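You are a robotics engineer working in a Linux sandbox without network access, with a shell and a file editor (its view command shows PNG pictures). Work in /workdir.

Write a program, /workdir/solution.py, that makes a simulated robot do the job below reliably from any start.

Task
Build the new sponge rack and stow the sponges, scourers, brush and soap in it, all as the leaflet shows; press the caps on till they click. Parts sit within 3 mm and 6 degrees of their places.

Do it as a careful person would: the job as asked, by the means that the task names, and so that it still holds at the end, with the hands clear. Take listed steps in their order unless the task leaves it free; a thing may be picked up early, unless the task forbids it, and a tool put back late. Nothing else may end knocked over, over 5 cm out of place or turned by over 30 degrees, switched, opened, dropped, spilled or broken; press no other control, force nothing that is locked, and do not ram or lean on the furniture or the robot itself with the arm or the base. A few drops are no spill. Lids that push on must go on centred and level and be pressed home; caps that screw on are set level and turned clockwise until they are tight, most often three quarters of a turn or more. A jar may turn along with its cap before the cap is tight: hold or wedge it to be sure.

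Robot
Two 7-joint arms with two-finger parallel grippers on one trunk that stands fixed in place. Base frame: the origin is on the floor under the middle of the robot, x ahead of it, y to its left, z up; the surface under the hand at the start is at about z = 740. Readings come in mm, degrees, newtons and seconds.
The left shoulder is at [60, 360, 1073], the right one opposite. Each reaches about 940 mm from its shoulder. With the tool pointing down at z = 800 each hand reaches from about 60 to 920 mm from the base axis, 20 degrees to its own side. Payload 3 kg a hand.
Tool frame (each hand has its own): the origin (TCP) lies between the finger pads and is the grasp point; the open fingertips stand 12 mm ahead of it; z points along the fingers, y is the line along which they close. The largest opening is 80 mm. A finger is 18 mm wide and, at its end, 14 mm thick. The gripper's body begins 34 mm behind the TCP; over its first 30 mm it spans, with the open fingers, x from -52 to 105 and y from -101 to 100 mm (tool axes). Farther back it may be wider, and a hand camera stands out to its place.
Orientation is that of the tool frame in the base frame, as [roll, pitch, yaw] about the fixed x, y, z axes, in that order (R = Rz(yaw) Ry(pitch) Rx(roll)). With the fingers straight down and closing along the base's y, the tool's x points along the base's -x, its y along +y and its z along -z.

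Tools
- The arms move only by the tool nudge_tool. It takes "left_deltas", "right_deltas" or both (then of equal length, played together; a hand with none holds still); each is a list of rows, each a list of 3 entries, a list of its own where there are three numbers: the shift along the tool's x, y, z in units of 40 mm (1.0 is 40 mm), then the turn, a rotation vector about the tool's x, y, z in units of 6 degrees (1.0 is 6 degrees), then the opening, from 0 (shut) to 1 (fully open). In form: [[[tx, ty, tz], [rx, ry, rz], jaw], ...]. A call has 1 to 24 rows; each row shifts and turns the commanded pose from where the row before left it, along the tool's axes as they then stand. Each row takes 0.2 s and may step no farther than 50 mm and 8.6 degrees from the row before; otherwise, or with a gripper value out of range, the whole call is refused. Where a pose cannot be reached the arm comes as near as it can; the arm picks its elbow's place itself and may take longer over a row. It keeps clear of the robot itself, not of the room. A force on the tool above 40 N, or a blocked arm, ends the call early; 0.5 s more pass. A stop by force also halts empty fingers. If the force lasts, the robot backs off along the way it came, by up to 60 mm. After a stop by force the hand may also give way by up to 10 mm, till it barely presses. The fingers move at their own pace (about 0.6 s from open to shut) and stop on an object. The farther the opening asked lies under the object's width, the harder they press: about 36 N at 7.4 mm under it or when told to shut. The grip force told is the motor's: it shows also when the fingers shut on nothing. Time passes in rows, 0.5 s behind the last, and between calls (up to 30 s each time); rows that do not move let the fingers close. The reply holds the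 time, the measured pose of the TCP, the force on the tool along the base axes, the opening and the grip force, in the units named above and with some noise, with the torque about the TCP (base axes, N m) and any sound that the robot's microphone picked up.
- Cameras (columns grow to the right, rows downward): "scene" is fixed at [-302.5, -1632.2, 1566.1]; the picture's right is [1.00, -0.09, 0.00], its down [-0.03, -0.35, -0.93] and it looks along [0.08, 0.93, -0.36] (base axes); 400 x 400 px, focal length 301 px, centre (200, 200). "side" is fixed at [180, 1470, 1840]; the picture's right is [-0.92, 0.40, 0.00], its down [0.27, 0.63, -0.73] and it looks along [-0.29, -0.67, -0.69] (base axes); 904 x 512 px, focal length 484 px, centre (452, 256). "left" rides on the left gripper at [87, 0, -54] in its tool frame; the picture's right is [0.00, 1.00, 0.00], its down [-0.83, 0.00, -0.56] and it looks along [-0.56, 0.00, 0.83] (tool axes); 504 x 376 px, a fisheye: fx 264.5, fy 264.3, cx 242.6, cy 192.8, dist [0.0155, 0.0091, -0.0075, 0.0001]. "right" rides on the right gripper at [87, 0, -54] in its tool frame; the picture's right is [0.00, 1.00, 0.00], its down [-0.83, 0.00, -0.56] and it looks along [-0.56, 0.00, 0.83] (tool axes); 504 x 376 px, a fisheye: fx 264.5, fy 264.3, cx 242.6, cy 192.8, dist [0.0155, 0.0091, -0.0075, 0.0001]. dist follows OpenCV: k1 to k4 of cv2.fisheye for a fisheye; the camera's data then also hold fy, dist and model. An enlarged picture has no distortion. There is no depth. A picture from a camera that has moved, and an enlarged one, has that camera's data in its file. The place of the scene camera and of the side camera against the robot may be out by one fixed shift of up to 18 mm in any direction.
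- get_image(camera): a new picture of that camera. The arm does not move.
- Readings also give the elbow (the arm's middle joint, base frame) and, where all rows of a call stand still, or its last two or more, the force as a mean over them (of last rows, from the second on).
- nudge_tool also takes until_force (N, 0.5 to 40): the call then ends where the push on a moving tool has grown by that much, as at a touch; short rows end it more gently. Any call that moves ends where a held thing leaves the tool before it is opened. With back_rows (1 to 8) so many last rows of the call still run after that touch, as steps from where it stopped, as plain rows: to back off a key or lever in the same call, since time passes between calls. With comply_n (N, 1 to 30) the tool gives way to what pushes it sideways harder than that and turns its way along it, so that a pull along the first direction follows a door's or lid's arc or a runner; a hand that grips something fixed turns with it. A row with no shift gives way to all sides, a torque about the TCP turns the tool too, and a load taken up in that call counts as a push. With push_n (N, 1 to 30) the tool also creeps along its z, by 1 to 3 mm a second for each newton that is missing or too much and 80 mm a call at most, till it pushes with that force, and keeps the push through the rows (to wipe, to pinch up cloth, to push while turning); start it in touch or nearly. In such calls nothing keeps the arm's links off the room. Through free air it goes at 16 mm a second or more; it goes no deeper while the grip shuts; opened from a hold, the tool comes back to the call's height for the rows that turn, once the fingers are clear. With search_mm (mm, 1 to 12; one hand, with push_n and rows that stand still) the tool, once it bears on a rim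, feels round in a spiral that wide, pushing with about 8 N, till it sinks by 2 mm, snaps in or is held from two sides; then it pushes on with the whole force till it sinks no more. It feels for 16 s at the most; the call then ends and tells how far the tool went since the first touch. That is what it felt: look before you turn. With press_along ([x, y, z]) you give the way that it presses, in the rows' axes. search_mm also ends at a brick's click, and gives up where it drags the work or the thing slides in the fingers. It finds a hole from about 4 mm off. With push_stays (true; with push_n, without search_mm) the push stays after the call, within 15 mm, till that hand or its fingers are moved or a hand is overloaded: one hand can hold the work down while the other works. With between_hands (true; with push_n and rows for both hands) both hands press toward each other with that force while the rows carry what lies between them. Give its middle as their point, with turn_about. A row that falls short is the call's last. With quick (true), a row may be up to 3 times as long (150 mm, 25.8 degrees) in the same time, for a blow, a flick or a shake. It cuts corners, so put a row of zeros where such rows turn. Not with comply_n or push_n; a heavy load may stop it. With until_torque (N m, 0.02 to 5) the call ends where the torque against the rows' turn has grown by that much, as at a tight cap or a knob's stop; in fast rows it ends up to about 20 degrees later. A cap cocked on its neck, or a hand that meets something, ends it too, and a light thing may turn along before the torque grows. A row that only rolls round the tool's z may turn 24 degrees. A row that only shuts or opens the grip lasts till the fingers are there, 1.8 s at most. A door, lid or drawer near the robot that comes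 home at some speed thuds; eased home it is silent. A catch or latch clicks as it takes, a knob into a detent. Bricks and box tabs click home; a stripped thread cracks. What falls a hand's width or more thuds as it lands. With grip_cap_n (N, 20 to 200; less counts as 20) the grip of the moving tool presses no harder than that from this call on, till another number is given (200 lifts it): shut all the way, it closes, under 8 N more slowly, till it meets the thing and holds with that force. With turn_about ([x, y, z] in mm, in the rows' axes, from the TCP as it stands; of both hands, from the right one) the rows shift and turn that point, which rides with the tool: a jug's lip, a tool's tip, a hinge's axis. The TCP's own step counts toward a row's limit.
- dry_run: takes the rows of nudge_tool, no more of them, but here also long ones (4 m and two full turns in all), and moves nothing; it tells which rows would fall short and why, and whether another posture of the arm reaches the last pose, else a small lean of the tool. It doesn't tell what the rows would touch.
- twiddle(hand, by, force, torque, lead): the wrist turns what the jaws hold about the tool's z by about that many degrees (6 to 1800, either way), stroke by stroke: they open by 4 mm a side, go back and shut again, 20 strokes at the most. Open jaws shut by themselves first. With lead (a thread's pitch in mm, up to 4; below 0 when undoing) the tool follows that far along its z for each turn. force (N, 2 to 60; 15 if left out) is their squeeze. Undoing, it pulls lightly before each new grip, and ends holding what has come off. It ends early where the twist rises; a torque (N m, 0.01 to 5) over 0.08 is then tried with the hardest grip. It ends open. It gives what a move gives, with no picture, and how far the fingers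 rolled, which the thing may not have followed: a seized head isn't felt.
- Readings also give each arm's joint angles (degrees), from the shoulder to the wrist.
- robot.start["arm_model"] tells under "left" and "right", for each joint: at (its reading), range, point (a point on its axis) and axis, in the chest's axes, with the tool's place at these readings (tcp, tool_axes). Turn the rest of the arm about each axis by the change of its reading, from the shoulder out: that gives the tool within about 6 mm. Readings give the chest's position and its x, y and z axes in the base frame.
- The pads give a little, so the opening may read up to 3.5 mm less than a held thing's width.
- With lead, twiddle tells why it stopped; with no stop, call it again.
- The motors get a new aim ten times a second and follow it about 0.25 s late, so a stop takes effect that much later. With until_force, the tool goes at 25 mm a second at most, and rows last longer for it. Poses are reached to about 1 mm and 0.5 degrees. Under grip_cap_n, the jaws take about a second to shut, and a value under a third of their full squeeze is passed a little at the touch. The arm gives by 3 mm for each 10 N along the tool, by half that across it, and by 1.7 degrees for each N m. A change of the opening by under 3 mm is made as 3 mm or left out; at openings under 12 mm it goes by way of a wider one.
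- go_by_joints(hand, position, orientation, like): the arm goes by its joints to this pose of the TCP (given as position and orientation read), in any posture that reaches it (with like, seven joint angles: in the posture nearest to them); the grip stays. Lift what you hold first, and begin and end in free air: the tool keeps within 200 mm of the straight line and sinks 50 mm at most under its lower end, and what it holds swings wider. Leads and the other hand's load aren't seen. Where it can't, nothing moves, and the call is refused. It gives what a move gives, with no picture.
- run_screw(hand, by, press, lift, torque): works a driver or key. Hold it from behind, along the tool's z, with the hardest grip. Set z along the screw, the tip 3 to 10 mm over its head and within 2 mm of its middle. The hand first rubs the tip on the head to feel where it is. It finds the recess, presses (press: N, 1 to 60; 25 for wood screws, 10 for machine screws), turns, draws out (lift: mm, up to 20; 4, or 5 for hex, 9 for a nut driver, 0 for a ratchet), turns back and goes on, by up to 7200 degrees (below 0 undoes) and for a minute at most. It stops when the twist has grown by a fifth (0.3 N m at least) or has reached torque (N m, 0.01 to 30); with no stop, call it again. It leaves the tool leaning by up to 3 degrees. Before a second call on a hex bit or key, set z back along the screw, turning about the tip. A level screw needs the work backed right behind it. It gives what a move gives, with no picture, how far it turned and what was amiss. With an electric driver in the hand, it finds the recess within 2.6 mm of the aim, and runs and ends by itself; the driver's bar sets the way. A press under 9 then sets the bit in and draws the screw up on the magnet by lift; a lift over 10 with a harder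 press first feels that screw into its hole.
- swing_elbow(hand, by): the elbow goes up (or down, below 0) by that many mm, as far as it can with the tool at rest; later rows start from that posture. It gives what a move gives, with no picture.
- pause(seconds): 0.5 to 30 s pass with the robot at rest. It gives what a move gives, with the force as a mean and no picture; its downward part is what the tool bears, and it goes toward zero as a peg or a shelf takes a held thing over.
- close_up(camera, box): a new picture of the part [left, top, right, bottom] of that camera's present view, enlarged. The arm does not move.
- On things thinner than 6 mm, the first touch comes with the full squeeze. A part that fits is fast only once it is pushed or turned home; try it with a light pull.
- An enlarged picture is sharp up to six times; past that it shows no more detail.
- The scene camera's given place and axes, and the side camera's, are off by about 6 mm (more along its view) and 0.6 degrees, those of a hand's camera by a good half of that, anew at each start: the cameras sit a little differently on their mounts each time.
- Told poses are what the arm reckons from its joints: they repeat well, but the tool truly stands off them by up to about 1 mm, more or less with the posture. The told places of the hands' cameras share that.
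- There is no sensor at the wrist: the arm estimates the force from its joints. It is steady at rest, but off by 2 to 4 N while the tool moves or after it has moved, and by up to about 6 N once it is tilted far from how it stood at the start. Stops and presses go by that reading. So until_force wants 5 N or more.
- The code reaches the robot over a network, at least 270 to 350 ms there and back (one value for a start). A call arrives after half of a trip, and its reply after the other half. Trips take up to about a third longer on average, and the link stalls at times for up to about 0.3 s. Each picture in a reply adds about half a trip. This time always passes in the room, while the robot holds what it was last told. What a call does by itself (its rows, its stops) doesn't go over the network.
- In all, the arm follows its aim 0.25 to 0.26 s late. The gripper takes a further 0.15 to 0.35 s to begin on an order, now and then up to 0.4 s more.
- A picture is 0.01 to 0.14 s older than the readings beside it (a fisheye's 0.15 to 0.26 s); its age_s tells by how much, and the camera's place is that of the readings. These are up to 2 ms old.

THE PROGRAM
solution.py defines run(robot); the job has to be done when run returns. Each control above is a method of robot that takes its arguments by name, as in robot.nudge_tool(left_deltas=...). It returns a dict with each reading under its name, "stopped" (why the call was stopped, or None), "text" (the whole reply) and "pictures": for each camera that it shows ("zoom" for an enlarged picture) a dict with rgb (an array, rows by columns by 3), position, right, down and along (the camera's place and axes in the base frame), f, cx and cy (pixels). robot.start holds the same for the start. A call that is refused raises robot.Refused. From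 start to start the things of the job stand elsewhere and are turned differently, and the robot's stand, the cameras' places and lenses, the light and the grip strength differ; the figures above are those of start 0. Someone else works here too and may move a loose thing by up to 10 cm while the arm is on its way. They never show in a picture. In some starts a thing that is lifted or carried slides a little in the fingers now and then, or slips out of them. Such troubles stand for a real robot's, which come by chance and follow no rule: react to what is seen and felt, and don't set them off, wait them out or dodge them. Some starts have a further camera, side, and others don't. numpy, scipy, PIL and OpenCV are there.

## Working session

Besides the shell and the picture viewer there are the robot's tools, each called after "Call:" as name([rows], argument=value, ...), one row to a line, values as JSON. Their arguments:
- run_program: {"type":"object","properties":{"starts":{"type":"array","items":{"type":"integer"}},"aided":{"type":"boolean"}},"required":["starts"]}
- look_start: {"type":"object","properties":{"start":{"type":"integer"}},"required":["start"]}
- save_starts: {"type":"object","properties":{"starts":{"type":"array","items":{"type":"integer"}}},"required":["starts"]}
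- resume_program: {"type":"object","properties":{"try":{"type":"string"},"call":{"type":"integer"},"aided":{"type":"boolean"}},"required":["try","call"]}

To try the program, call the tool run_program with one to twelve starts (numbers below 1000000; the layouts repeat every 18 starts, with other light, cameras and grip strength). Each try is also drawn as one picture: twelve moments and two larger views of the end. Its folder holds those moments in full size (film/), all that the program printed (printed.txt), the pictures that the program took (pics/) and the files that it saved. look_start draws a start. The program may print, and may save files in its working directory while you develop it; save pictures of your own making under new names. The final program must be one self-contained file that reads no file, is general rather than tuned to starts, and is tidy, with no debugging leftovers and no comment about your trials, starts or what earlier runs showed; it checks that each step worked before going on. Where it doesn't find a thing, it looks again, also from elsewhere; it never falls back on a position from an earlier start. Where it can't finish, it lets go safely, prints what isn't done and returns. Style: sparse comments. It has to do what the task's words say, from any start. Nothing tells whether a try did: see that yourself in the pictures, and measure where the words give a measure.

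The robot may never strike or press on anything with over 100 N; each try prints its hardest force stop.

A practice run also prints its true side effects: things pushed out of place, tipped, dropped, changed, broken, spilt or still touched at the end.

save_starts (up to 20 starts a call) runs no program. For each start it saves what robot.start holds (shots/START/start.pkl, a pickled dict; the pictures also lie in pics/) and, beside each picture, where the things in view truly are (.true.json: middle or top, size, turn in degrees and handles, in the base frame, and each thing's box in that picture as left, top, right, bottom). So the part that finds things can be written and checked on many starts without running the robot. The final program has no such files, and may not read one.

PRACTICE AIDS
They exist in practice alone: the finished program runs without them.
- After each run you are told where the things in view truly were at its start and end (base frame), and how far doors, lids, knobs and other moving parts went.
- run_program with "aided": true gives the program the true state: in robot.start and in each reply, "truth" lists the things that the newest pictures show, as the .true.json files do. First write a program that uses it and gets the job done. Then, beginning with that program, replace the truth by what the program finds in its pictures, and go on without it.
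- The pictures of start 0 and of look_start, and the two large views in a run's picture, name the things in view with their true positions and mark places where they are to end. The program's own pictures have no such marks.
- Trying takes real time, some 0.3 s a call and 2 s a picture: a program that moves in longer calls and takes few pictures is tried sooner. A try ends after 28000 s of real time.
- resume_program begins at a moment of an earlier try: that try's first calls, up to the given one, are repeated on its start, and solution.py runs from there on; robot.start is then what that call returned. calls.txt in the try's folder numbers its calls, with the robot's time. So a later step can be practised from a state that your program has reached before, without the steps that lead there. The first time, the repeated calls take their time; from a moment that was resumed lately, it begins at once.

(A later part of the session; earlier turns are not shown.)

```bash
cd /workdir && wc -l src/*.py && cat src/e_scene.py
```

```text
  109 src/a_geom.py
  392 src/b_vision.py
  170 src/c_parts.py
  268 src/d_arm.py
  363 src/e_scene.py
  223 src/f_job.py
  353 src/g_job.py
    9 src/z_run.py
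 1887 total
# ---------------------------------------------------------------- what lies where

@dataclass(eq=False)
class Thing:
    kind: Kind
    pose: np.ndarray = None
    placed: bool = False
    attempts: list = field(default_factory=list)    # the ways in which a hand has reached for it

    @property
    def centre(self):
        return apply(self.pose, self.kind.middle)

    def holds(self, point):
        local = apply(inverse(self.pose), point)
        return (local > self.kind.low - [0, 0, 12]).all() and (local < self.kind.high).all()

    def outline(self, margin=0.0):
        kind = self.kind
        return apply(self.pose, kind.hull + margin * unit(kind.hull - kind.middle))


class Scene:
    """Knows where the things are, and moves the hands' cameras to find out."""

    def __init__(self, robot):
        self.left, self.right = self.arms = Arm(robot, 'left'), Arm(robot, 'right')
        self.base, self.leaflet = Thing(BASE), Thing(LEAFLET)
        self.stock = [Thing(kind) for kind in STOCK]
        self.mats, self.fixed = [], []
        self.active = self.left

    def known(self, *but):
        return [t for t in (self.base, self.leaflet, *self.stock) if t.pose is not None and t not in but]

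    def loose(self):
        return [t for t in self.stock if t.pose is not None and not t.placed]

    def space(self, *but, floor=TABLE):
        return Space([apply(t.pose, t.kind.cloud) for t in self.known(*but)] + self.fixed, floor)

    def travel(self, arm, goal, space=None, load=None):
        """An empty hand stays above all loose things, wherever they may be by now."""
        space = space or self.space(floor=TALLEST)
        route = space.route(arm, arm.aim, arm.joints, goal, arm.width, load)
        if not route and not load:
            self.rearrange(arm, goal)
            route = space.route(arm, arm.aim, arm.joints, goal, arm.width)
        if not route:
            raise Trouble(f'no clear way for the {arm.side} arm')
        arm.go(*route[0])

    def rearrange(self, arm, goal):
        """Takes the empty hand high above everything, and by its joints to above the goal."""
        route = self.space(floor=TALLEST).route(arm, arm.aim, None, arm.aloft(arm.aim), arm.width)
        if route and arm.follow(route[0]) and arm.pose[2, 3] > HIGH - 20:
            high = arm.aloft(goal)
            arm.rejoin(high if arm.posture(high) is not None else tool_down(high[:3, 3]))

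    def unwind(self, arm):
        """The elbow wanders as the arm works, and is brought back when it has gone far."""
        usual = arm.posture(arm.aim)
        if usual is not None and abs(usual - arm.joints).max() > 50:
            self.rearrange(arm, arm.aim)

    def park(self, arm):
        goal = tool_down((340, arm.sign * 600, HIGH), arm.sign * 40)
        if gap(arm.aim, goal)[0] > 10:
            self.unwind(arm)
            self.travel(arm, goal)

    def other(self, arm):
        return self.left if arm is self.right else self.right

    def use(self, arm):
        """One arm works at a time, the other waits at its side."""
        self.park(self.other(arm))
        self.active = arm
        self.unwind(arm)

    def viewpoint(self, arm, points, before=(), but=(), distance=None, steepness=62, facing=None):
        """Takes the camera to where it sees the points well, from another side than the views before."""
        self.use(arm)
        space, others = self.space(floor=TALLEST), self.space(*but).points
        centre = (points.min(0) + points.max(0)) / 2
        size = norm(points - centre).max()
        distance = distance or 150 + 1.25 * size
        probes = points[np.linspace(0, len(points) - 1, 24).astype(int)]
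        others = others[(norm(others - centre) < distance) & (others[:, 2] > max(points[:, 2].min(), MAT) + 2)]
        options = []
        for yaw, lean, above, further in itertools.product(range(-180, 180, 30), (0, -12, -24, 15), (8, 20), (1, 1.2, 1.4, 1.7)):
            tool = tool_down((0, 0, 0), yaw, lean)
            sight = (tool @ CAMERA @ turn(X, above))[:3, 2]
            tool[:3, 3] = centre - sight * distance * further - (tool @ CAMERA)[:3, 3]
            local = apply(inverse(tool @ CAMERA), probes)
            down = np.degrees(np.arctan2(local[:, 1], local[:, 2]))
            far, twisted = gap(arm.aim, tool)
            cost = far / 25 + twisted / 8 + abs(90 - angle(sight, -Z) - steepness) + 50 * (further - 1)
            cost += 100 * np.mean((down < -37) | (down > 17)) + (0 if facing is None else abs(wrap(yaw - facing)))
            cost += sum(2.5 * max(0, 38 - angle(sight, centre - view.eye)) for view in before)
            options.append((cost + 150 * covered(probes, apply(tool, CAMERA[:3, 3]), others), tool))
        for _, tool in sorted(options, key=lambda option: option[0]):
            if space.room(tool, arm.width) > 14 and arm.posture(tool) is not None:
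                route = space.route(arm, arm.aim, arm.joints, tool, arm.width)
                if route:
                    arm.go(*route[0])
                    return
        raise Trouble(f'the {arm.side} camera finds no place to look from')

    def nearest(self, point):
        """The arm that is handier for the point, the working one if it will do."""
        return min(self.arms, key=lambda arm: norm(point - arm.shoulder) - 150 * (arm is self.active))

    def overview(self, x, y, steepness=90, facing=None, arm=None, sharp=True):
        square = box((-200, 0, 200), (-200, 0, 200), (0,)) + [x, y, MAT]
        arm = arm or self.nearest(square.mean(0))
        self.viewpoint(arm, square, (), self.known(), 460, steepness, facing)
        return arm.look(square, 50, sharp=sharp)

    def survey(self, aside=0):
        """Wide views of the whole worktop, from above and aslant."""
        views = []
        for arm, ys in (self.right, (-330, -150, 30)), (self.left, (690, 510, 330, 150)):
            for y in ys:
                views.append(self.overview(490 + aside, y, 90, aside, arm))
            for y in ys[-1] + arm.sign * np.array([40, 260]):
                views.append(self.overview(660 - aside, y, 58, aside, arm))
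        return views

    def calibrate(self, arm, sights, spread, reach):
        """Finds how the camera sits on the hand. The first six numbers move it about the pads."""
        start, pads = arm.mount.copy(), shift(*inverse(CAMERA)[:3, 3])

        def change(v):
            return about(pads, varied(np.eye(4), v[:6]))

        def as_seen(view, pose):
            return lambda v: about(view.told, inverse(change(v))) @ pose(v)

        v, share = adjust([(shape, view, as_seen(view, pose), slack) for shape, view, pose, slack in sights],
                          spread, reach, 0.4, 10)
        arm.mount[:] = change(v) @ start
        return v, share

    def calibrate_near(self, arm):
        self.viewpoint(arm, box((470, 570), arm.sign * 400 + np.array([-50, 50]), (MAT,)), distance=460, steepness=90, facing=0)
        sights = []
        for opening in 24, OPEN:
            arm.grip(opening)
            shape = pads_shape(arm.width)
            view = arm.look(apply(arm.pose, shape.points), 14, hide_fingers=False)
            sights.append((shape, view, lambda v, tool=view.told @ inverse(CAMERA): tool, 0.08))
        return self.calibrate(arm, sights, [4, 4, 6, 0.3, 0.3, 0.3], 6.0)[1]

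    def calibrate_far(self, arm):
        base, views = self.base.pose, []
        for x, half, distance in (0, 150, None), (0, 150, None), (-105, 45, 200), (105, 45, 200):
            points = apply(base, box((x - half, x + half), (-55, 55), (7, 27)))
            self.viewpoint(arm, points, views, [self.base], distance)
            views.append(arm.look(points, 15))
        sights = [(BASE.shape, view, lambda v: varied(base, v[6:]), 0.7) for view in views]
        v, share = self.calibrate(arm, sights, [0, 0, 0, 0.6, 0.6, 0.2, 6, 6, 1, 0, 0, 1.5], 6.0)
        self.base.pose = varied(base, v[6:])
        return share

    def take_stock(self):
        for thing in self.known():
            thing.pose = None
        for arm in self.arms:
            self.calibrate_near(arm)
        views = self.survey()
        for thing in self.base, self.leaflet:
            region = WORKTOP if thing is self.base else self.base.centre[:2] + [[60, -150], [260, 150]]
            lies = [flat(0, 0, TABLE, yaw) for yaw in range(-123, -56, 3)]
            found = self.candidates(thing, views, region, lies)
            if not found:
                views += self.survey(-60)
                found = self.candidates(thing, views, region, lies)
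            if not found:
                raise Trouble(f'the {thing.kind.name} is not to be found')
            thing.pose = found[0]
        for arm in self.right, self.left:
            self.calibrate_far(arm)
        for thing in self.stock:
            self.find(thing, views)
        for thing in self.stock:
            if thing.pose is None:
                self.search(thing)
        self.sort_baskets()
        self.map_ground(views)

    def sort_baskets(self):
        """Of the two baskets, the brush basket is the one with three dividers."""
        lower, upper = (next(t for t in self.stock if t.kind is kind) for kind in (SPONGE_BASKET, BRUSH_BASKET))
        dividers = BRUSH_BASKET.shape.only(slice(-4, None))
        views = {t: self.locate(t) for t in (lower, upper)}
        shares = [fit(dividers, t.pose, views[t], t.pose, [0.3] * 3 + [0.1] * 3, 1.5, 0.5, 0.3)[1] for t in views]
        if shares[0] > shares[1]:
            lower.pose, upper.pose = upper.pose, lower.pose

    def map_ground(self, views):
        """Finds the mats, which are bluer than the table, and the collars that the posts stand in."""
        cells = grid(WORKTOP, MAT)
        total, count = np.zeros((2, *cells.shape[:2]))
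        for arm in self.arms:
            plans = []
            for view in (v.without(t.outline(3) for t in self.known()) for v in views if v.mount is arm.mount):
                pixels = view.project(cells)
                r, _, b = np.float32(sample(cv2.blur(view.rgb, (3, 3)), pixels)).transpose(2, 0, 1)
                warmth = contrast(r, b)
                plans.append(np.where(view.shows(pixels) & (abs(warmth) < 0.25), warmth, np.nan))
            between_both = np.nanpercentile(plans, (12, 70)).mean()
            total += np.nansum(np.array(plans) < between_both, 0)
            count += np.isfinite(plans).sum(0)
        patches, _ = ndimage.label(ndimage.binary_opening(total > 0.5 * count, iterations=2))
        standing = np.array([t.centre[:2] for t in self.stock if t.outline()[:, 2].min() > MAT - 3])
        floor = np.union1d(patches[[2, -3]], patches[:, [2, -3]])
        for k in np.setdiff1d(np.flatnonzero(np.bincount(patches.ravel())[1:] > 1500) + 1, floor):
            middle, sides, yaw = cv2.minAreaRect(np.float32(cells[patches == k][:, :2]))
            pose, half = flat(*middle, MAT, yaw), np.array(sides) / 2
            if (abs(apply(inverse(pose), np.pad(standing, ((0, 0), (0, 1))))[:, :2]) < half).all(1).any():
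                self.mats.append((pose, half))
                self.fixed.append(apply(pose, box(*(np.linspace(-h, h, int(h / 2.5)) for h in half), (0,))))
        for thing in self.stock:
            if thing.kind in POSTS and tilt(thing.pose) < 20:
                self.fixed.append(apply(thing.pose, ring(12.5, 12, 24)))

    def candidates(self, thing, views, region, lies, bare=()):
        """Poses that the views speak for, best first. Other things are left out of the views, but for the bare ones."""
        kind = thing.kind
        hidden = self.known(thing, *bare)
        views = [view.without(t.outline(4) for t in hidden) for view in views]
        loose = [8, 8, 1, 0, 0, 3] if kind in (BASE, LEAFLET) else [8, 8, 5] + [kind.turn_for(12)] * 3
        found = []
        for guess, score in scan(kind.sketch, lies, views, region, 7):
            near = [view.cropped(apply(guess, kind.hull), 30) for view in views]
            pose, share = fit(kind.shape, guess, near, shift(*apply(guess, kind.middle)), loose, 9, max(kind.rough, 0.9), 1.0)
            found.append((share * np.sqrt(score), share, pose))
        poses, taken = [], [t.centre for t in self.known(thing)]
        for _, share, pose in sorted(found, key=lambda option: -option[0]):
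            centre = apply(pose, kind.middle)
            apart = all(norm(centre - other) > 10 for other in taken) and not any(t.holds(centre) for t in hidden)
            if apart and share > 0.45 * kind.good:
                poses.append(pose)
                taken.append(centre)
        return poses

    def find(self, thing, views, region=WORKTOP, anywhere=False):
        """Tries the likeliest places in the views from close by. Gives the close views of the one that holds."""
        kind = thing.kind
        bare = [t for t in self.known(thing) if t.kind in (BASE, PAN, SPONGE_BASKET, BRUSH_BASKET)] if anywhere else []
        levels = [TABLE + 7] + [t.pose[2, 3] + 3 for t in bare if t.placed and t.kind.airy]
        fallen = [False, True] if kind.rolls or (anywhere and kind.falls) else [False]
        for ways in [fallen] if kind in (CAP, SOAP) else [[way] for way in fallen]:
            lies = [lie for level in levels for way in ways for lie in kind.lies(level, way)]
            for pose in self.candidates(thing, views, region, lies, bare)[:3]:
                thing.pose = pose
                with suppress(Trouble):
                    close = self.measure(thing)
                    if close:
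                        return close
        thing.pose = None

    def search(self, thing):
        """Looks for a thing round where it last was, then all over the worktop, then from elsewhere."""
        last = None if thing.pose is None else thing.centre
        thing.pose, thing.placed = None, False
        for aside in None, 0, -60, 60:
            if aside is not None:
                views, region = self.survey(aside), WORKTOP
            elif last is not None:
                views, region = [self.overview(*last[:2], steepness) for steepness in (90, 60)], last[:2] + [[-170], [170]]
            else:
                continue
            close = self.find(thing, views, region) or self.find(thing, views, region, anywhere=True)
            if close:
                return close
        raise Trouble(f'the {thing.kind.name} is not to be found')

    def glance(self, *places):
        """Makes sure that the loose things round these places have not been moved."""
        doubtful = []
        near = [t for t in self.loose() if min(norm((t.centre - place)[:2]) for place in places) < 200 + t.kind.size]
        while near:
            centres = np.array([t.centre for t in near if norm(t.centre - near[0].centre) < 340])
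            view = self.overview(*(centres.min(0) + centres.max(0))[:2] / 2, sharp=False)
            for thing in [t for t in near if t is near[0] or view.shows(view.project(t.outline())).all()]:
                near.remove(thing)
                kind, seen = thing.kind, self.unblocked(thing, [view.cropped(thing.outline(), 20)])
                if fit(kind.shape, thing.pose, seen, shift(*thing.centre), [2, 2, 1, 0, 0, 1], 4, 1.5, 1.0)[1] < 0.6 * kind.good:
                    doubtful.append(thing)
        for thing in doubtful:
            self.locate(thing)

    def unblocked(self, thing, views):
        """The views without what solid things in front of this one cover."""
        solid = [t for t in self.known(thing, self.base, self.leaflet) if not t.kind.airy and norm(t.centre - thing.centre) < 250]
        return [view.without(t.outline(1) for t in solid if t.centre[2] > thing.centre[2] + 2
                             or norm(t.centre - view.eye) < norm(thing.centre - view.eye) - thing.kind.size) for view in views]

    def refine(self, thing, views, reach=7.0, doubt=False):
        """The thing's pose as the views show it, and how well it fits."""
        kind, views = thing.kind, self.unblocked(thing, views)

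        def best(guesses, near, leaning):
            spread = [near] * 3 + [kind.turn_for(near) * leaning] * 2 + [kind.turn_for(near)]
            return max((fit(kind.shape, guess, views, shift(*apply(guess, kind.middle)), spread, near, kind.rough)
                        for guess in guesses), key=lambda found: found[1])

        def hops(pose):
            return [pose] + [pose @ shift(*way) for way in ring(1.8, 0, 4)[:4] if kind in (PAN, SPONGE_BASKET, BRUSH_BASKET)]

        def levelled(pose):
            change = turn(unit(np.cross(Z, pose[:3, 2])), 90 * round(tilt(pose) / 90) - tilt(pose))
            return about(shift(*apply(pose, kind.middle)), change) @ pose

        near = min(4 * kind.rough, reach)
        doubts = [about(shift(*thing.centre), change) @ thing.pose for change in kind.doubts(thing.pose) if doubt]
        pose, _ = best([thing.pose] + doubts, reach, True)
        pose, share = best([thing.pose] + hops(pose), near, True)
        askew = gap(pose, levelled(pose))[1] / (5 if kind is CAP else np.degrees(kind.rough / kind.size))
        if askew < 16:
            level = best([levelled(thing.pose)] + hops(levelled(pose)), near, False)
            if level[1] > (0.7 if askew < 2 else 0.9 if askew < 8 else 1) * share:
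                return level
        return pose, share

    def inspect(self, thing, arm=None):
        """Two close views of the thing, from different sides."""
        arm = arm or self.nearest(thing.centre)
        points, views = thing.outline(), []
        for _ in range(2):
            try:
                self.viewpoint(arm, points, views, [thing])
            except Trouble:
                arm = self.other(arm)
                self.viewpoint(arm, points, views, [thing])
            views.append(arm.look(points, 12))
        return views

    def measure(self, thing, arm=None):
        """Fixes the thing's pose from close by. Gives the views, or None if it is not there."""
        for _ in range(3):
            views, before = self.inspect(thing, arm), thing.centre
            pose, share = self.refine(thing, views, doubt=not thing.placed)
            if share < thing.kind.good * (0.8 if thing.placed else 1):
                return None
            thing.pose = pose
            if norm(thing.centre - before) < 12:
                return views

    def locate(self, thing, arm=None):
        return (thing.pose is not None and self.measure(thing, arm)) or self.search(thing)


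def covered(probes, eye, cloud):
    """The share of the probes that the cloud hides from the eye."""
    rays, reach = unit(probes - eye), norm(probes - eye)
    along = (cloud - eye) @ rays.T
    aside = ((cloud - eye) ** 2).sum(1)[:, None] - along ** 2
    return np.mean(np.minimum(((aside < 9) & (along < reach - 6)).sum(0), 3)) / 3
```

```bash
cd /workdir && cat src/g_job.py
```

```text
# ---------------------------------------------------------------- the job

@dataclass
class Hold:
    """A thing in a hand: where it came from, and what the gripper read on taking it."""
    thing: Thing
    way: Way
    origin: np.ndarray
    width: float
    squeeze: float


class Job(Scene):
    def __init__(self, robot):
        super().__init__(robot)
        self.steps = leaflet_steps(self.base)
        self.slots = sum(self.steps, [])
        self.hold = None
        self.clicked = set()
        self.clearings = 6

    def options(self, things, slot, arm):
        """How to get on with the slot, best first, as (thing to move, its way or None, whether that ends in the slot)."""
        goals = alike(slot.kind, slot.allowance @ slot.goal)
        planners = {thing: Planner(self, thing, arm) for thing in things}
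        for thing in things:
            yield thing, planners[thing].way(goals, slot.depth), True
        for thing in things:
            yield thing, planners[thing].detour(goals, slot.depth), False
        for thing in things:
            near = [t for t in self.loose() if t is not thing and t.kind not in POSTS
                    and min(norm(t.centre - at) for at in (thing.centre, goals[0][:3, 3])) < 150 + t.kind.size]
            near.sort(key=lambda t: norm(t.centre - thing.centre) - 2 * t.centre[2])
            for hindrances in [[t] for t in near] + [near]:
                planner = Planner(self, thing, arm, self.space(thing, *hindrances))
                if planner.way(goals, slot.depth) if planners[thing].can_pick() else planner.can_pick():
                    for other in hindrances:
                        yield other, Planner(self, other, arm).aside(thing.centre, goals[0][:3, 3]), False
        for thing in things:
            planner = Planner(self, thing, arm, daring=2.0)
            yield thing, planner.way(goals, slot.depth), True
            yield thing, planner.detour(goals, slot.depth), False

    def plan(self, things, slot, arm):
        for thing, way, final in self.options(things, slot, arm):
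            if way:
                way.final = final
                return thing, way
        return None, None

    def prepare(self, things, slot):
        """Chooses what to move and how, by fresh measurements. Gives the thing, its way and close views of it."""
        self.glance(things[0].centre, slot.goal[:3, 3])
        arm, views = self.active, {}
        while True:
            thing, way = self.plan(things, slot, arm)
            if thing in views:
                return thing, way, views[thing]
            thing = thing or next((t for t in things if t not in views), None)
            if not thing:
                raise Trouble(f'no hand can bring the {slot.kind.name} to its place')
            arm = way.arm if way else self.nearest(thing.centre)
            for parent in () if views else slot.parents:
                self.locate(parent.thing, arm)
            views[thing] = self.locate(thing, arm)

    def confirm(self, thing, views, reach):
        pose, share = self.refine(thing, views, reach)
        if share < thing.kind.good * 0.6:
            raise Trouble(f'the {thing.kind.name} is no longer where it was')
        thing.pose = pose

    def descend(self, arm, goal, opening):
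        """Comes to the goal from above all loose things, feeling its way down."""
        high = next(pose for pose in (raised(goal, 10 * k) for k in itertools.count()) if Space(floor=TALLEST).room(pose, OPEN) > 5)
        if self.space().room(high, arm.width) < 10:
            arm.grip(opening)
        self.travel(arm, high)
        arm.grip(opening)
        if not arm.feel(goal, 8, 5) and gap(arm.pose, goal)[0] > 5:
            arm.go(high)
            raise Trouble(f'the {arm.side} hand met something on its way down')

    def pick(self, thing, way, views):
        arm, kind = way.arm, thing.kind
        above = np.clip(34 - apply(inverse(way.grip), kind.hull)[:, 2].min(), LIFT, 70)
        thing.attempts.append((arm, thing.pose @ way.grip))
        self.use(arm)
        self.descend(arm, backed(thing.pose @ way.grip, above), way.opening)
        view = arm.look(thing.outline())
        self.confirm(thing, [view], 2.0)
        self.confirm(thing, views + [view], 3.0)
        tool = thing.pose @ way.grip
        arm.go(backed(tool, above))
        arm.feel(tool, stride=4)
        if gap(arm.pose, tool)[0] > (2 if arm.reply['stopped'] else 3.5):
            raise Trouble(f'the fingers do not get down to the {kind.name}')
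        pose, share = fit(kind.shape, thing.pose, [arm.look(thing.outline())], shift(*thing.centre),
                          [1.5, 1.5, 0.3, 0, 0, 1], 5, max(kind.rough, 0.8), 0.2)
        off = apply(inverse(arm.pose) @ pose @ way.grip, 3 * Z) - 3 * Z
        if share < kind.good * 0.4 or norm(off) > 4:
            raise Trouble(f'the {kind.name} is not between the fingers')
        shut = way.width - (19 if kind.soft else 12)
        arm.grip(shut, 20)
        if not max(way.width - (28 if kind.soft else 4), 1) < arm.width < way.width + 3 or arm.squeeze < 1:
            arm.grip(way.opening)
            raise Trouble(f'the fingers have no proper hold of the {kind.name}')
        way.grip = way.grip @ shift(-off[0], 0, -off[2])
        self.hold, thing.placed = Hold(thing, way, arm.pose @ inverse(way.grip), arm.width, arm.squeeze), False
        lifted = raised(arm.aim, LIFT)
        arm.follow([raised(arm.aim, 4)], 2)
        arm.grip(shut, 20 if kind.soft else 200)
        arm.go(lifted, stride=8)

    def holding(self):
        arm = self.hold.way.arm
        return arm.width > 0.5 * self.hold.width and arm.squeeze > 0.25 * self.hold.squeeze

    def check_grip(self):
        """Looks how the thing hangs in the hand: it may have slid or swung in the fingers."""
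        thing, way = self.hold.thing, self.hold.way
        arm, kind = way.arm, thing.kind
        if not self.holding():
            raise Trouble(f'the {kind.name} has slipped out')
        thing.pose = before = arm.pose @ inverse(way.grip)
        view = arm.look(thing.outline(), 20)
        shape = kind.shape.squeezed(way.grip[:3, 1], arm.width / way.width) if kind.soft else kind.shape
        centre = arm.pose @ swing(Z, unit(arm.pose[2, :3] * [1, 0, 1]))

        def best(xs, leans, freedom):
            found = []
            for x, z, lean in itertools.product(xs, (0, -4, -8, -12), leans):
                guess = about(centre, shift(x, 0, z) @ turn(Y, lean)) @ before
                pose, share = fit(shape, guess, [view], centre, [1, 0.3, 2.5, 0.5, freedom, 0.5], 3.5, max(kind.rough, 0.6), 0.15)
                found.append((share * (1 + 0.012 * z), pose))
            return max(found, key=lambda option: option[0])

        share, pose = best((0,), (0,), kind.turn_for(1))
        if share < kind.good:
            swung = kind.turn_for(5)
            other = best((0, -4, 4), {0, -swung, swung}, swung / 2)
            share, pose = other if other[0] > 1.25 * share else (share, pose)
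        if share < 0.15:
            raise Trouble(f'the {kind.name} does not hang in the hand as it should')
        if norm(apply(pose, kind.hull) - apply(before, kind.hull)).max() > 1.5 + 2 * kind.rough:
            thing.pose, way.grip = pose, inverse(pose) @ arm.pose

    def carry(self, arm, goal, space, load):
        """Takes a load to the goal, low over the table for as much of the way as is clear."""
        level = frame(arm.aim[:3, :3], [*goal[:2, 3], arm.aim[2, 3]])
        low = list(itertools.takewhile(lambda pose: space.room(pose, arm.width, load) > 20, sweep(arm.aim, level, arm.shoulder)))
        joints = space.trace(arm, arm.joints, low) if low and goal[2, 3] > level[2, 3] + 40 else None
        route = joints is not None and space.route(arm, low[-1], joints, goal, arm.width, load)
        if route:
            arm.go(*low, *route[0])
        else:
            self.travel(arm, goal, space, load)

    def place(self, thing, way):
        arm, kind, depth = way.arm, thing.kind, way.depth
        space = self.space(thing)
        self.check_grip()
        self.carry(arm, raised(way.goal @ way.grip, depth + HOVER), space, (kind, way.grip))
        arm.heard = ''
        for aside in [np.zeros(3), *ring(1.3, 0, 4)[:4]][:5 if depth else 2]:
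            self.check_grip()
            tool = shift(*aside) @ way.goal @ way.grip
            if space.room(tool, way.parting) < -3:
                raise Trouble(f'the {kind.name} has slid too far in the fingers')
            arm.go(raised(tool, depth + HOVER - 5))
            if self.lower(arm, tool, depth) or not self.holding():
                thing.pose = arm.pose @ inverse(way.grip)
                return self.release(arm, way.parting)
            arm.go(raised(tool, depth + HOVER), stride=8)
        raise Trouble(f'the {kind.name} does not go down into its place')

    def lower(self, arm, tool, depth):
        """Feels the held thing down into place, past light touches; tells whether it got there."""
        if arm.feel(raised(tool, depth + 6), stride=4):
            goal = arm.aim @ inverse(arm.pose) @ raised(tool, -2 if depth else -0.5)
            for force in (8, 12, 12) if depth else (7,):
                before = arm.pose[2, 3]
                if arm.feel(goal, force, 2.5) or (arm.pose - tool)[2, 3] < 3 or arm.pose[2, 3] > before - 1:
                    break
        return (arm.pose - tool)[2, 3] < 4.5 and arm.width < self.hold.width + 2

    def release(self, arm, opening):
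        arm.grip(opening)
        self.hold = None
        arm.feel(backed(arm.aim, 20), 10, 5)
        arm.go(backed(arm.aim, 45))
        arm.grip(OPEN)

    def press(self, cap):
        """Presses a cap home with the shut fingertips, until it clicks."""
        top = apply(cap.pose, (0, 0, CAP.high[2] + 12))
        space = self.space(cap)
        tools = [(arm, tool_down(top, yaw)) for arm in (self.active, self.other(self.active)) for yaw in range(-180, 180, 15)]
        tools.sort(key=lambda option: gap(option[0].aim, option[1])[1] + 500 * (option[0] is not self.active))
        arm, tool = next(((arm, tool) for arm, tool in tools if space.room(tool, 0) > 8
                          and space.route(arm, arm.aim, arm.joints, raised(tool, 30), OPEN)
                          and arm.posture(raised(tool, -25)) is not None), (None, None))
        if not arm:
            raise Trouble('no hand can press the cap')
        self.use(arm)
        self.travel(arm, raised(tool, 30))
        arm.grip(0)
        arm.heard = ''
        arm.go(raised(tool, 6), stride=8)
        for force in 18, 28, 35:
            arm.feel(raised(tool, -28), force, 1.5)
            arm.go(raised(tool, 6), stride=8)
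            if clicks(arm.heard):
                self.clicked.add(cap)
                break
        arm.go(raised(tool, 45))
        arm.grip(OPEN)

    def put_back(self):
        """Sets the held thing down where it came from, or else where the hand is."""
        thing, way = self.hold.thing, self.hold.way
        with suppress(Trouble):
            self.travel(way.arm, raised(self.hold.origin @ way.grip, LIFT), self.space(thing), (thing.kind, way.grip))
        lowest = apply(way.arm.pose @ inverse(way.grip), thing.kind.hull)[:, 2].min()
        way.arm.feel(raised(way.arm.aim, max(TABLE, apply(self.hold.origin, thing.kind.hull)[:, 2].min()) - lowest), stride=3)
        thing.pose = way.arm.pose @ inverse(way.grip)
        self.release(way.arm, way.opening)

    def recover(self):
        """After a mishap: brings back what the hand holds, or finds what fell, and gets the hand clear."""
        hold, arm = self.hold, self.active
        if hold and self.holding():
            return self.put_back()
        if hold:
            self.hold, hold.thing.pose = None, arm.pose @ inverse(hold.way.grip)
            self.doubt()
        if self.space().room(arm.aim, OPEN) < 10:
            if arm.squeeze > 1 and arm.width > 1:
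                arm.grip(arm.width + 8)
            arm.go(backed(arm.aim, 45), stride=8)
        if arm.jaw < OPEN:
            arm.grip(OPEN)
        if hold:
            self.search(hold.thing)

    def doubt(self):
        """Has the things looked at again that lie on top in the rack."""
        placed = [slot for slot in self.slots if slot.done]
        for slot in placed:
            above = [other.thing for other in placed if other.height > slot.height]
            spots = [slot.thing.centre * [1, 1, 0] + thing.centre * Z for thing in above]
            slot.done = any(thing.holds(spot) or slot.thing.holds(thing.centre * [1, 1, 0] + slot.thing.centre * Z)
                            for thing, spot in zip(above, spots))

    def sits(self, slot, leeway=3.0):
        aside, high, turned = miss(slot.kind, slot.thing.pose, slot.goal)
        slack = max(leeway / 3, 0.85)
        return norm(aside) < leeway and high < (5 if slot.kind.soft else 3.8) * slack and turned < 6 * slack

    def make_room(self):
        """Moves a thing away that the finished rack would keep the hands from; tells whether there was one."""
        rack = apply(self.base.pose, box(np.arange(-145, 146, 5), np.linspace(-48, 48, 13), np.arange(30, 181, 10)))
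        for thing in self.loose():
            if thing.kind not in POSTS and norm(rack - thing.centre).min() < 130 and not thing.kind.airy:
                space = Space([self.space(*self.loose()).points, rack])
                if not Planner(self, thing, self.active, space, -1.5).can_pick():
                    views = self.locate(thing)
                    way = Planner(self, thing, self.active).aside(*apply(self.base.pose, box((-PITCH, 0, PITCH), (0,), (0,))))
                    if way:
                        self.pick(thing, way, views)
                        self.place(thing, way)
                        return True
        return False

    def advance(self, slot):
        """Takes a step nearer to having the slot filled, or finds that it is."""
        if slot.thing and slot.thing.placed:
            self.locate(slot.thing, self.active)
            if self.sits(slot, max(LEEWAYS[min(slot.placings, 6)], 2.6 * bool(slot.depth))) or slot.thing in self.clicked:
                slot.thing.placed = True
                if slot.kind is CAP and slot.thing not in self.clicked:
                    self.press(slot.thing)
                slot.done, slot.placings = True, max(slot.placings, 4)
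                return
            aside = miss(slot.kind, slot.thing.pose, slot.goal)[0]
            slot.allowance = shift(*-0.35 * aside * (norm(aside) < 6 and not slot.depth))
        slot.tries += 1
        things = [slot.thing] if slot.thing else [t for t in self.stock if t.kind is slot.kind and all(s.thing is not t for s in self.slots)]
        for thing in things:
            if thing.pose is None:
                self.search(thing)
        things.sort(key=lambda t: t.centre[1] * np.sign(self.base.centre[1] - slot.goal[1, 3]) * (-1) ** (slot.tries // 3))
        thing, way, views = self.prepare(things, slot)
        self.pick(thing, way, views)
        if thing in things:
            slot.thing = thing
        self.place(thing, way)
        thing.placed, thing.attempts = way.final, []
        slot.placings += way.final
        if way.final and clicks(way.arm.heard):
            self.clicked.add(thing)

    def finish(self):
        for attempt in range(3):
            try:
                self.take_stock()
                break
            except Trouble as trouble:
                if attempt == 2:
                    raise
                print(f'{trouble}; looking again')
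                self.rearrange(self.active, self.active.aim)
        self.work()
        self.doubt()
        self.work()

    def leave(self):
        """Puts down what a hand still holds and takes both hands away."""
        with suppress(Trouble):
            self.recover()
        for arm in sorted(self.arms, key=lambda arm: arm is not self.active):
            self.park(arm)

    def report(self):
        faults = [f'the {slot.kind.name} is not in the rack' if not slot.done else
                  'a cap has not clicked' if slot.kind is CAP and slot.thing not in self.clicked else
                  None if self.sits(slot) else f'the {slot.kind.name} sits off its place' for slot in self.slots]
        print('Not done: ' + '; '.join(filter(None, faults)) if any(faults) else 'The rack is built and filled.')

    def work(self):
        """Goes through the leaflet's steps; a slot that gives trouble waits for the others of its step."""
        mishaps = dict.fromkeys(self.slots, 0)
        while not all(slot.done for slot in self.slots):
            step = next(step for step in self.steps if not all(slot.done for slot in step))
            slot = min((slot for slot in step if not slot.done), key=lambda slot: (not slot.thing, mishaps[slot]))
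            if slot.tries + mishaps[slot] > 16:
                raise Trouble(f'the {slot.kind.name} will not go into its place')
            try:
                self.recover()
                if step is self.steps[1] and self.clearings:
                    self.clearings -= 1
                    self.clearings *= self.make_room()
                else:
                    self.advance(slot)
            except Trouble as trouble:
                print(f'{trouble}; trying again')
                mishaps[slot] += 1


def clicks(sounds):
    return 'snap' in sounds or 'click' in sounds
```

```bash
cd /workdir && cat src/a_geom.py src/d_arm.py src/z_run.py
```

```text
import copy
import itertools
from contextlib import suppress
from dataclasses import dataclass, field

import cv2
import numpy as np
from scipy import ndimage
from scipy.spatial import ConvexHull, cKDTree
from scipy.spatial.transform import Rotation

X, Y, Z = np.eye(3)
TABLE = 740.0
MAT = 750.0
TALLEST = MAT + 105     # no loose thing stands higher


class Trouble(Exception):
    """A step did not work out; it may be tried again."""


# ---------------------------------------------------------------- poses (4 x 4, mm, degrees)

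def frame(axes=None, at=(0, 0, 0)):
    pose = np.eye(4)
    if axes is not None:
        pose[:3, :3] = axes
    pose[:3, 3] = at
    return pose


def shift(x=0.0, y=0.0, z=0.0):
    return frame(at=(x, y, z))


def turn(axis, degrees=1.0):
    return frame(cv2.Rodrigues(np.radians(np.multiply(axis, degrees, dtype=float)))[0])


def flat(x, y, z, yaw=0.0):
    return shift(x, y, z) @ turn(Z, yaw)


def inverse(pose):
    return frame(pose[:3, :3].T, -pose[:3, :3].T @ pose[:3, 3])


def apply(pose, points):
    return np.asarray(points, float) @ pose[:3, :3].T + pose[:3, 3]


def norm(v):
    return np.linalg.norm(v, axis=-1)


def unit(v):
    return v / np.maximum(norm(v), 1e-9)[..., None]


def rotvec(axes):
    return Rotation.from_matrix(axes[:3, :3]).as_rotvec(degrees=True)


def gap(a, b):
    """Distance and angle between two poses."""
    return norm(a[:3, 3] - b[:3, 3]), norm(rotvec(a[:3, :3] @ b[:3, :3].T))


def angle(a, b):
    return np.degrees(np.arccos(np.clip(unit(a) @ unit(b), -1, 1)))


def heading(v):
    return np.degrees(np.arctan2(v[1], v[0]))


def wrap(degrees, period=360):
    return (degrees + period / 2) % period - period / 2


def swing(a, b):
    """The least turn that takes direction a to b."""
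    axis = np.cross(a, b)
    return turn(unit(axis) if norm(axis) > 1e-6 else unit(np.cross(a, [0.6, 0.8, 0.1])), angle(a, b))


def varied(pose, v):
    """The pose shifted by v[:3] and turned by v[3:], along its own axes."""
    return pose @ shift(*v[:3]) @ turn(v[3:])


def about(centre, change):
    """The change, made in the frame centre."""
    return centre @ change @ inverse(centre)


def tilt(pose):
    return angle(pose[:3, 2], Z)


def raised(pose, height):
    return shift(z=height) @ pose


def tool_down(at, yaw=0.0, lean=0.0):
    """Fingers down, the camera looking along yaw; lean swings the fingers that way."""
    return flat(*at, yaw) @ turn(Y, 180 - lean)


# ---------------------------------------------------------------- the arms

OPEN, HIGH = 80.0, 1100.0
CAMERA = frame(np.column_stack([Y, [-0.8276, 0, -0.5613], [-0.5613, 0, 0.8276]]), (87, 0, -54))
PICTURE = np.array([504, 376])
HAND = np.array([((-25, 25), (-103, 103), (-112, -34)), ((-53, -24), (-19, 19), (-84, -43)),
                 ((25, 80), (-12, 12), (-98, -66)), ((74, 100), (-23, 23), (-84, -46)),
                 ((100, 115), (-23, 23), (-78, -52)), ((-47, 47), (-47, 47), (-280, -107)),
                 ((-20, 20), (-103, 103), (-160, -107))], float)


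def finger_boxes(opening):
    parts = ((9, 0, 14, -6, 9), (7, 0, 13, 9, 12), (10, 8, 20, -15, -6), (11, 12, 26, -36, -15))
    return np.array([((-x, x), sorted((s * (opening / 2 + y0), s * (opening / 2 + y1))), (z0, z1))
                     for s in (1, -1) for x, y0, y1, z0, z1 in parts])


def pads_shape(opening):
    line = np.array([(9.3, 1, 8.85), (9.3, 9.8, 8.85), (9.3, 9.8, -5.9), (9.3, 8.4, -5.9), (-9.3, 8.4, -5.9), (-9.3, 1, -5.9)])
    line[:, 1] += opening / 2
    return Shape().rim(line[::-1], cue='dark').rim(line * [1, -1, 1], cue='dark')


class Arm:
    def __init__(self, robot, side):
        self.robot, self.side = robot, side
        self.sign = 1 if side == 'left' else -1
        model = robot.start['arm_model'][side]
        chest = frame(np.transpose(robot.start['chest axes']), robot.start['chest position'])
        self.zero, self.limits = np.array(model['at']), np.array(model['range'])
        self.pivots = apply(chest, model['point'])
        self.axes = np.array(model['axis']) @ chest[:3, :3].T
        self.tcp = chest @ frame(np.transpose(model['tool_axes']), model['tcp'])
        self.shoulder = self.pivots[0]
        self.lens = robot.start['pictures'][side]
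        self.mount = np.eye(4)
        self.heard = ''
        self.read(robot.start)
        self.aim = self.pose.copy()
        self.jaw = OPEN

    def read(self, reply):
        position, angles, force, width, joints = (
            reply[f'{self.side}_{name}'] for name in ('position', 'orientation', 'force', 'width', 'joint angles'))
        self.pose = frame(Rotation.from_euler('xyz', angles, degrees=True).as_matrix(), position)
        self.force, self.width, self.joints, self.reply = np.array(force), width, np.array(joints), reply
        self.squeeze = reply[f'{self.side}_grasp_force']
        self.heard += str(reply.get('heard', ''))

    def call(self, control, **arguments):
        try:
            return getattr(self.robot, control)(**arguments)
        except self.robot.Refused as refusal:
            self.aim = self.pose.copy()
            raise Trouble(f'{control} was refused: {refusal}') from None

    def chain(self, joints):
        """The tool's pose, and each joint's pivot and axis."""
        turns = Rotation.from_rotvec(self.axes * (joints - self.zero)[:, None], degrees=True).as_matrix()
        axes, at, pivots, spins = np.eye(3), np.zeros(3), np.empty((7, 3)), np.empty((7, 3))
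        for k, step in enumerate(turns):
            pivots[k], spins[k] = axes @ self.pivots[k] + at, axes @ self.axes[k]
            axes = axes @ step
            at = pivots[k] - axes @ self.pivots[k]
        return frame(axes, at) @ self.tcp, pivots, spins

    def reach(self, goal, joints, rounds=8, margin=3, eased=0):
        """Joint angles for the goal, by the least motion from these, or None."""
        low, high = self.limits[:, 0] + margin, self.limits[:, 1] - margin
        low[3] += 18
        low, high = np.minimum(low, joints), np.maximum(high, joints)
        for k in range(rounds):
            pose, pivots, axes = self.chain(joints)
            error = np.append((goal[:3, 3] - pose[:3, 3]) / 300, np.radians(rotvec(goal[:3, :3] @ pose[:3, :3].T)))
            if k and norm(error) < 0.004:
                return joints
            jacobian = np.vstack([np.cross(axes, pose[:3, 3] - pivots).T / 300, axes.T])
            pseudo = jacobian.T @ np.linalg.inv(jacobian @ jacobian.T + 1e-4 * np.eye(6))
            ease = (self.zero - joints) * [1, 1, 1, 1, 1, 1, 0] * (0.1 if k < eased else 0)
            step = np.degrees(pseudo @ error) + ease - pseudo @ jacobian @ ease
            joints = np.clip(joints + step / max(1, abs(step).max() / 20), low, high)
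        return None

    def posture(self, goal):
        """Joint angles for the goal, wherever the arm comes from, or None."""
        if norm(apply(goal, -210 * Z) - self.shoulder) > 800:
            return None
        bearing = heading(goal[:3, 3] - self.shoulder)
        swung = wrap(bearing - heading(self.tcp[:3, 3] - self.shoulder))
        roll = wrap(heading(goal[:3, 1]) - heading(self.tcp[:3, 1]) - swung)
        seed = self.zero + [swung * np.sign(self.axes[0, 2]), 0, 0, 0, 0, 0, roll * np.sign(self.axes[6, 2])]
        middle = self.limits[6].mean()
        seed[6] = middle + np.clip(wrap(seed[6] - middle), -150, 150)
        return self.reach(goal, seed, 20, 7, 5)

    def aloft(self, tool):
        """A pose high above that one, at an easy reach."""
        way = (tool[:3, 3] - self.shoulder) * [1, 1, 0]
        spot = self.shoulder * [1, 1, 0] + unit(way) * np.clip(norm(way), 380, 520) + HIGH * Z
        return tool_down(spot, heading(tool[:3, 1]) - 90)

    def balls(self, joints):
        """Centres and radii of balls that hold the wrist and the forearm."""
        _, pivots, axes = self.chain(joints)
        wrist, elbow = pivots[5], pivots[3]
        centres = [wrist + axes[5] * k for k in (-55, 0, 55)] + [wrist + (elbow - wrist) * k for k in (0.3, 0.6, 1)]
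        return np.array(centres), np.array([66, 72, 66, 85, 75, 75])

    def send(self, poses, **options):
        """Plays the poses as rows; tells whether all of them ran."""
        for k in range(0, len(poses), 24):
            rows = []
            for pose in poses[k:k + 24]:
                step = inverse(self.aim) @ pose
                rows.append([(step[:3, 3] / 40).tolist(), (rotvec(step) / 6).tolist(), self.jaw / OPEN])
                self.aim = pose
            self.read(self.call('nudge_tool', **{f'{self.side}_deltas': rows}, **options))
            if self.reply['stopped']:
                self.aim = self.pose.copy()
                return False
        return True

    def follow(self, poses, stride=30.0, **options):
        rows = [row for a, b in zip([self.aim] + poses, poses) for row in between(a, b, stride)]
        return self.send(rows, **options)

    def go(self, *poses, stride=30.0):
        """Moves through free air and makes sure of getting there."""
        poses = list(poses)
        for _ in range(3):
            if not self.follow(poses, stride):
                raise Trouble(f'the {self.side} arm was stopped: {self.reply["stopped"]}')
            far, twisted = gap(self.pose, self.aim)
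            if far < 2 and twisted < 1:
                return
            self.aim, poses = self.pose.copy(), poses[-1:]
        if far > 4 or twisted > 2:
            raise Trouble(f'the {self.side} arm fell short')

    def rejoin(self, goal):
        """Goes to the goal by the joints, into the usual posture."""
        angles = Rotation.from_matrix(goal[:3, :3]).as_euler('xyz', degrees=True)
        usual = self.posture(goal)
        self.read(self.call('go_by_joints', hand=self.side, position=goal[:3, 3].tolist(), orientation=angles.tolist(),
                            like=(self.zero if usual is None else usual).tolist()))
        self.aim = self.pose.copy()

    def feel(self, goal, force=7.0, stride=3.0):
        """Moves slowly to the goal; tells whether it got there without a touch."""
        return self.follow([goal], stride, until_force=force)

    def grip(self, opening, force=200):
        self.jaw = float(np.clip(opening, 0, OPEN))
        for _ in range(3):
            if self.send([self.aim] * 3, grip_cap_n=force):
                return

    def zoom(self, low, high, distance=400.0):
        reply = self.call('close_up', camera=self.side, box=[int(n) for n in (*low, *high)])
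        return View(reply['pictures']['zoom'], self.mount, distance)

    def look(self, points, margin=8.0, hide_fingers=True, sharp=False):
        """An enlarged picture of the place where the points are."""
        local = apply(inverse(self.pose @ CAMERA @ self.mount), points)
        sideways = norm(local[:, :2]) + 1e-9
        off = np.arctan2(sideways, local[:, 2])
        bent = off * (1 + np.polyval([*self.lens['dist'][::-1], 0], off ** 2))
        pixels = local[:, :2] * (bent / sideways * self.lens['f'])[:, None] + [self.lens['cx'], self.lens['cy']]
        pad = margin * self.lens['f'] / norm(local).min()
        low, high = pixels.min(0) - pad, pixels.max(0) + pad
        grow = np.maximum(70 - (high - low), 0) / 2
        low, high = (np.clip(corner, 8, PICTURE - 8).round() for corner in (low - grow, high + grow))
        if (high - low).min() < 30:
            raise Trouble(f'the {self.side} camera does not face its mark')
        view = self.zoom(low, high, max(local[:, 2].mean(), 60))
        if sharp:
            size = (high - low) * 0.53
            corners = box(*np.transpose([low, high - size]), (0,))[:, :2]
            view.sharpen([self.zoom(corner, corner + size) for corner in corners])
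        if hide_fingers:
            boxes = np.append(finger_boxes(self.width), [((-25, 25), (-70, 70), (-50, -34))], 0) + [-0.7, 0.7]
            for sides in boxes:
                view.hide(apply(view.told @ inverse(CAMERA), box(*sides)))
        return view


def between(a, b, stride, twist=7.0):
    far, twisted = gap(a, b)
    count = int(max(1, np.ceil(far / stride - 0.01), np.ceil(twisted / twist - 0.01)))
    spin = rotvec(inverse(a) @ b)
    return [frame((a @ turn(spin * t))[:3, :3], a[:3, 3] + (b - a)[:3, 3] * t) for t in np.arange(1, count + 1) / count]


def sweep(a, b, pivot, long_way=False):
    """Poses from a to b on an arc round the pivot, turning about the vertical the short or the long way."""
    _, _, z, w = Rotation.from_matrix(b[:3, :3] @ a[:3, :3].T).as_quat()
    yaw = wrap(2 * np.degrees(np.arctan2(z, w)))
    yaw -= long_way * np.copysign(360, yaw)
    lean = rotvec(inverse(a) @ turn(Z, -yaw) @ b)
    ends = [np.array([norm((p[:3, 3] - pivot)[:2]), heading(p[:3, 3] - pivot), p[2, 3]]) for p in (a, b)]
    count = int(max(1, np.ceil(gap(a, b)[0] / 27), np.ceil(np.hypot(yaw, norm(lean)) / 6.8)))
    poses = []
    for t in np.arange(1, count + 1) / count:
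        radius, bearing, height = ends[0] + (ends[1] - ends[0]) * t
        at = apply(flat(*pivot[:2], height, bearing), radius * X)
        poses.append(frame((turn(Z, yaw * t) @ a @ turn(lean * t))[:3, :3], at))
    return poses


class Space:
    """What is in the arms' way, as a cloud of points above a floor."""

    FAR = 25.0

    def __init__(self, clouds=(), floor=TABLE):
        self.points, self.floor = np.vstack([np.zeros((0, 3)), *clouds]), floor
        self.tree = cKDTree(self.points)

    def clearance(self, pose, boxes):
        """How far the boxes, given in that frame, stay from everything."""
        middles, halves = boxes.mean(2), np.diff(boxes)[..., 0] / 2
        centres = apply(pose, middles)
        least = min(self.FAR, (centres[:, 2] - halves @ abs(pose[2, :3])).min() - self.floor)
        for middle, half, near in zip(middles, halves, self.tree.query_ball_point(centres, norm(halves) + self.FAR)):
            if near:
                least = min(least, (abs((self.points[near] - pose[:3, 3]) @ pose[:3, :3] - middle) - half).max(1).min())
        return least

    def room(self, tool, opening, load=None):
        """The least clearance of the fingers, the hand and its load, a (kind, grip)."""
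        least = self.clearance(tool, np.append(finger_boxes(opening), HAND, 0))
        if load:
            kind, grip = load
            least = min(least, self.clearance(tool @ inverse(grip), np.column_stack([kind.low, kind.high])[None]))
        return least

    def spares(self, arm, joints):
        """Whether the arm keeps off the table, the things and the other arm's shoulder."""
        centres, radii = arm.balls(joints)
        room = np.minimum(centres[:, 2] - TABLE - 12, self.tree.query(centres, distance_upper_bound=99)[0]) - radii
        return room.min() > 8 and norm((centres[1] - arm.shoulder * [1, -1, 1])[:2]) > 270

    def trace(self, arm, joints, poses):
        """The joint angles after following the poses, or None if the arm can't."""
        for pose in poses:
            joints = arm.reach(pose, joints)
            if joints is None or not self.spares(arm, joints):
                return None
        return joints

    def route(self, arm, start, joints, goal, opening, load=None):
        """A clear way from start to goal, up, across and down. Gives its poses and, from joint angles, the last ones."""
        first, last = (min(14, self.room(pose, opening, load)) - 1 for pose in (start, goal))
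        for long_way in False, True:
            for height in min(start[2, 3], goal[2, 3]) + np.array([0, 35, 70, 110, 160, 220, 290]):
                a, b = (raised(p, max(height - p[2, 3], 0)) for p in (start, goal))
                legs = between(start, a, 30), sweep(a, b, arm.shoulder, long_way), between(b, goal, 30)
                if any(self.room(p, opening, load) < needed for leg, needed in zip(legs, (first, 13, last)) for p in leg):
                    continue
                poses = sum(legs, [])
                if joints is None:
                    return poses, None
                end = self.trace(arm, joints, poses)
                if end is not None:
                    return poses, end
        return None



def run(robot):
    job = Job(robot)
    for stage in job.finish, job.leave:
        try:
            stage()
        except Exception as reason:
            print(f'Cannot go on: {reason}')
    job.report()
```

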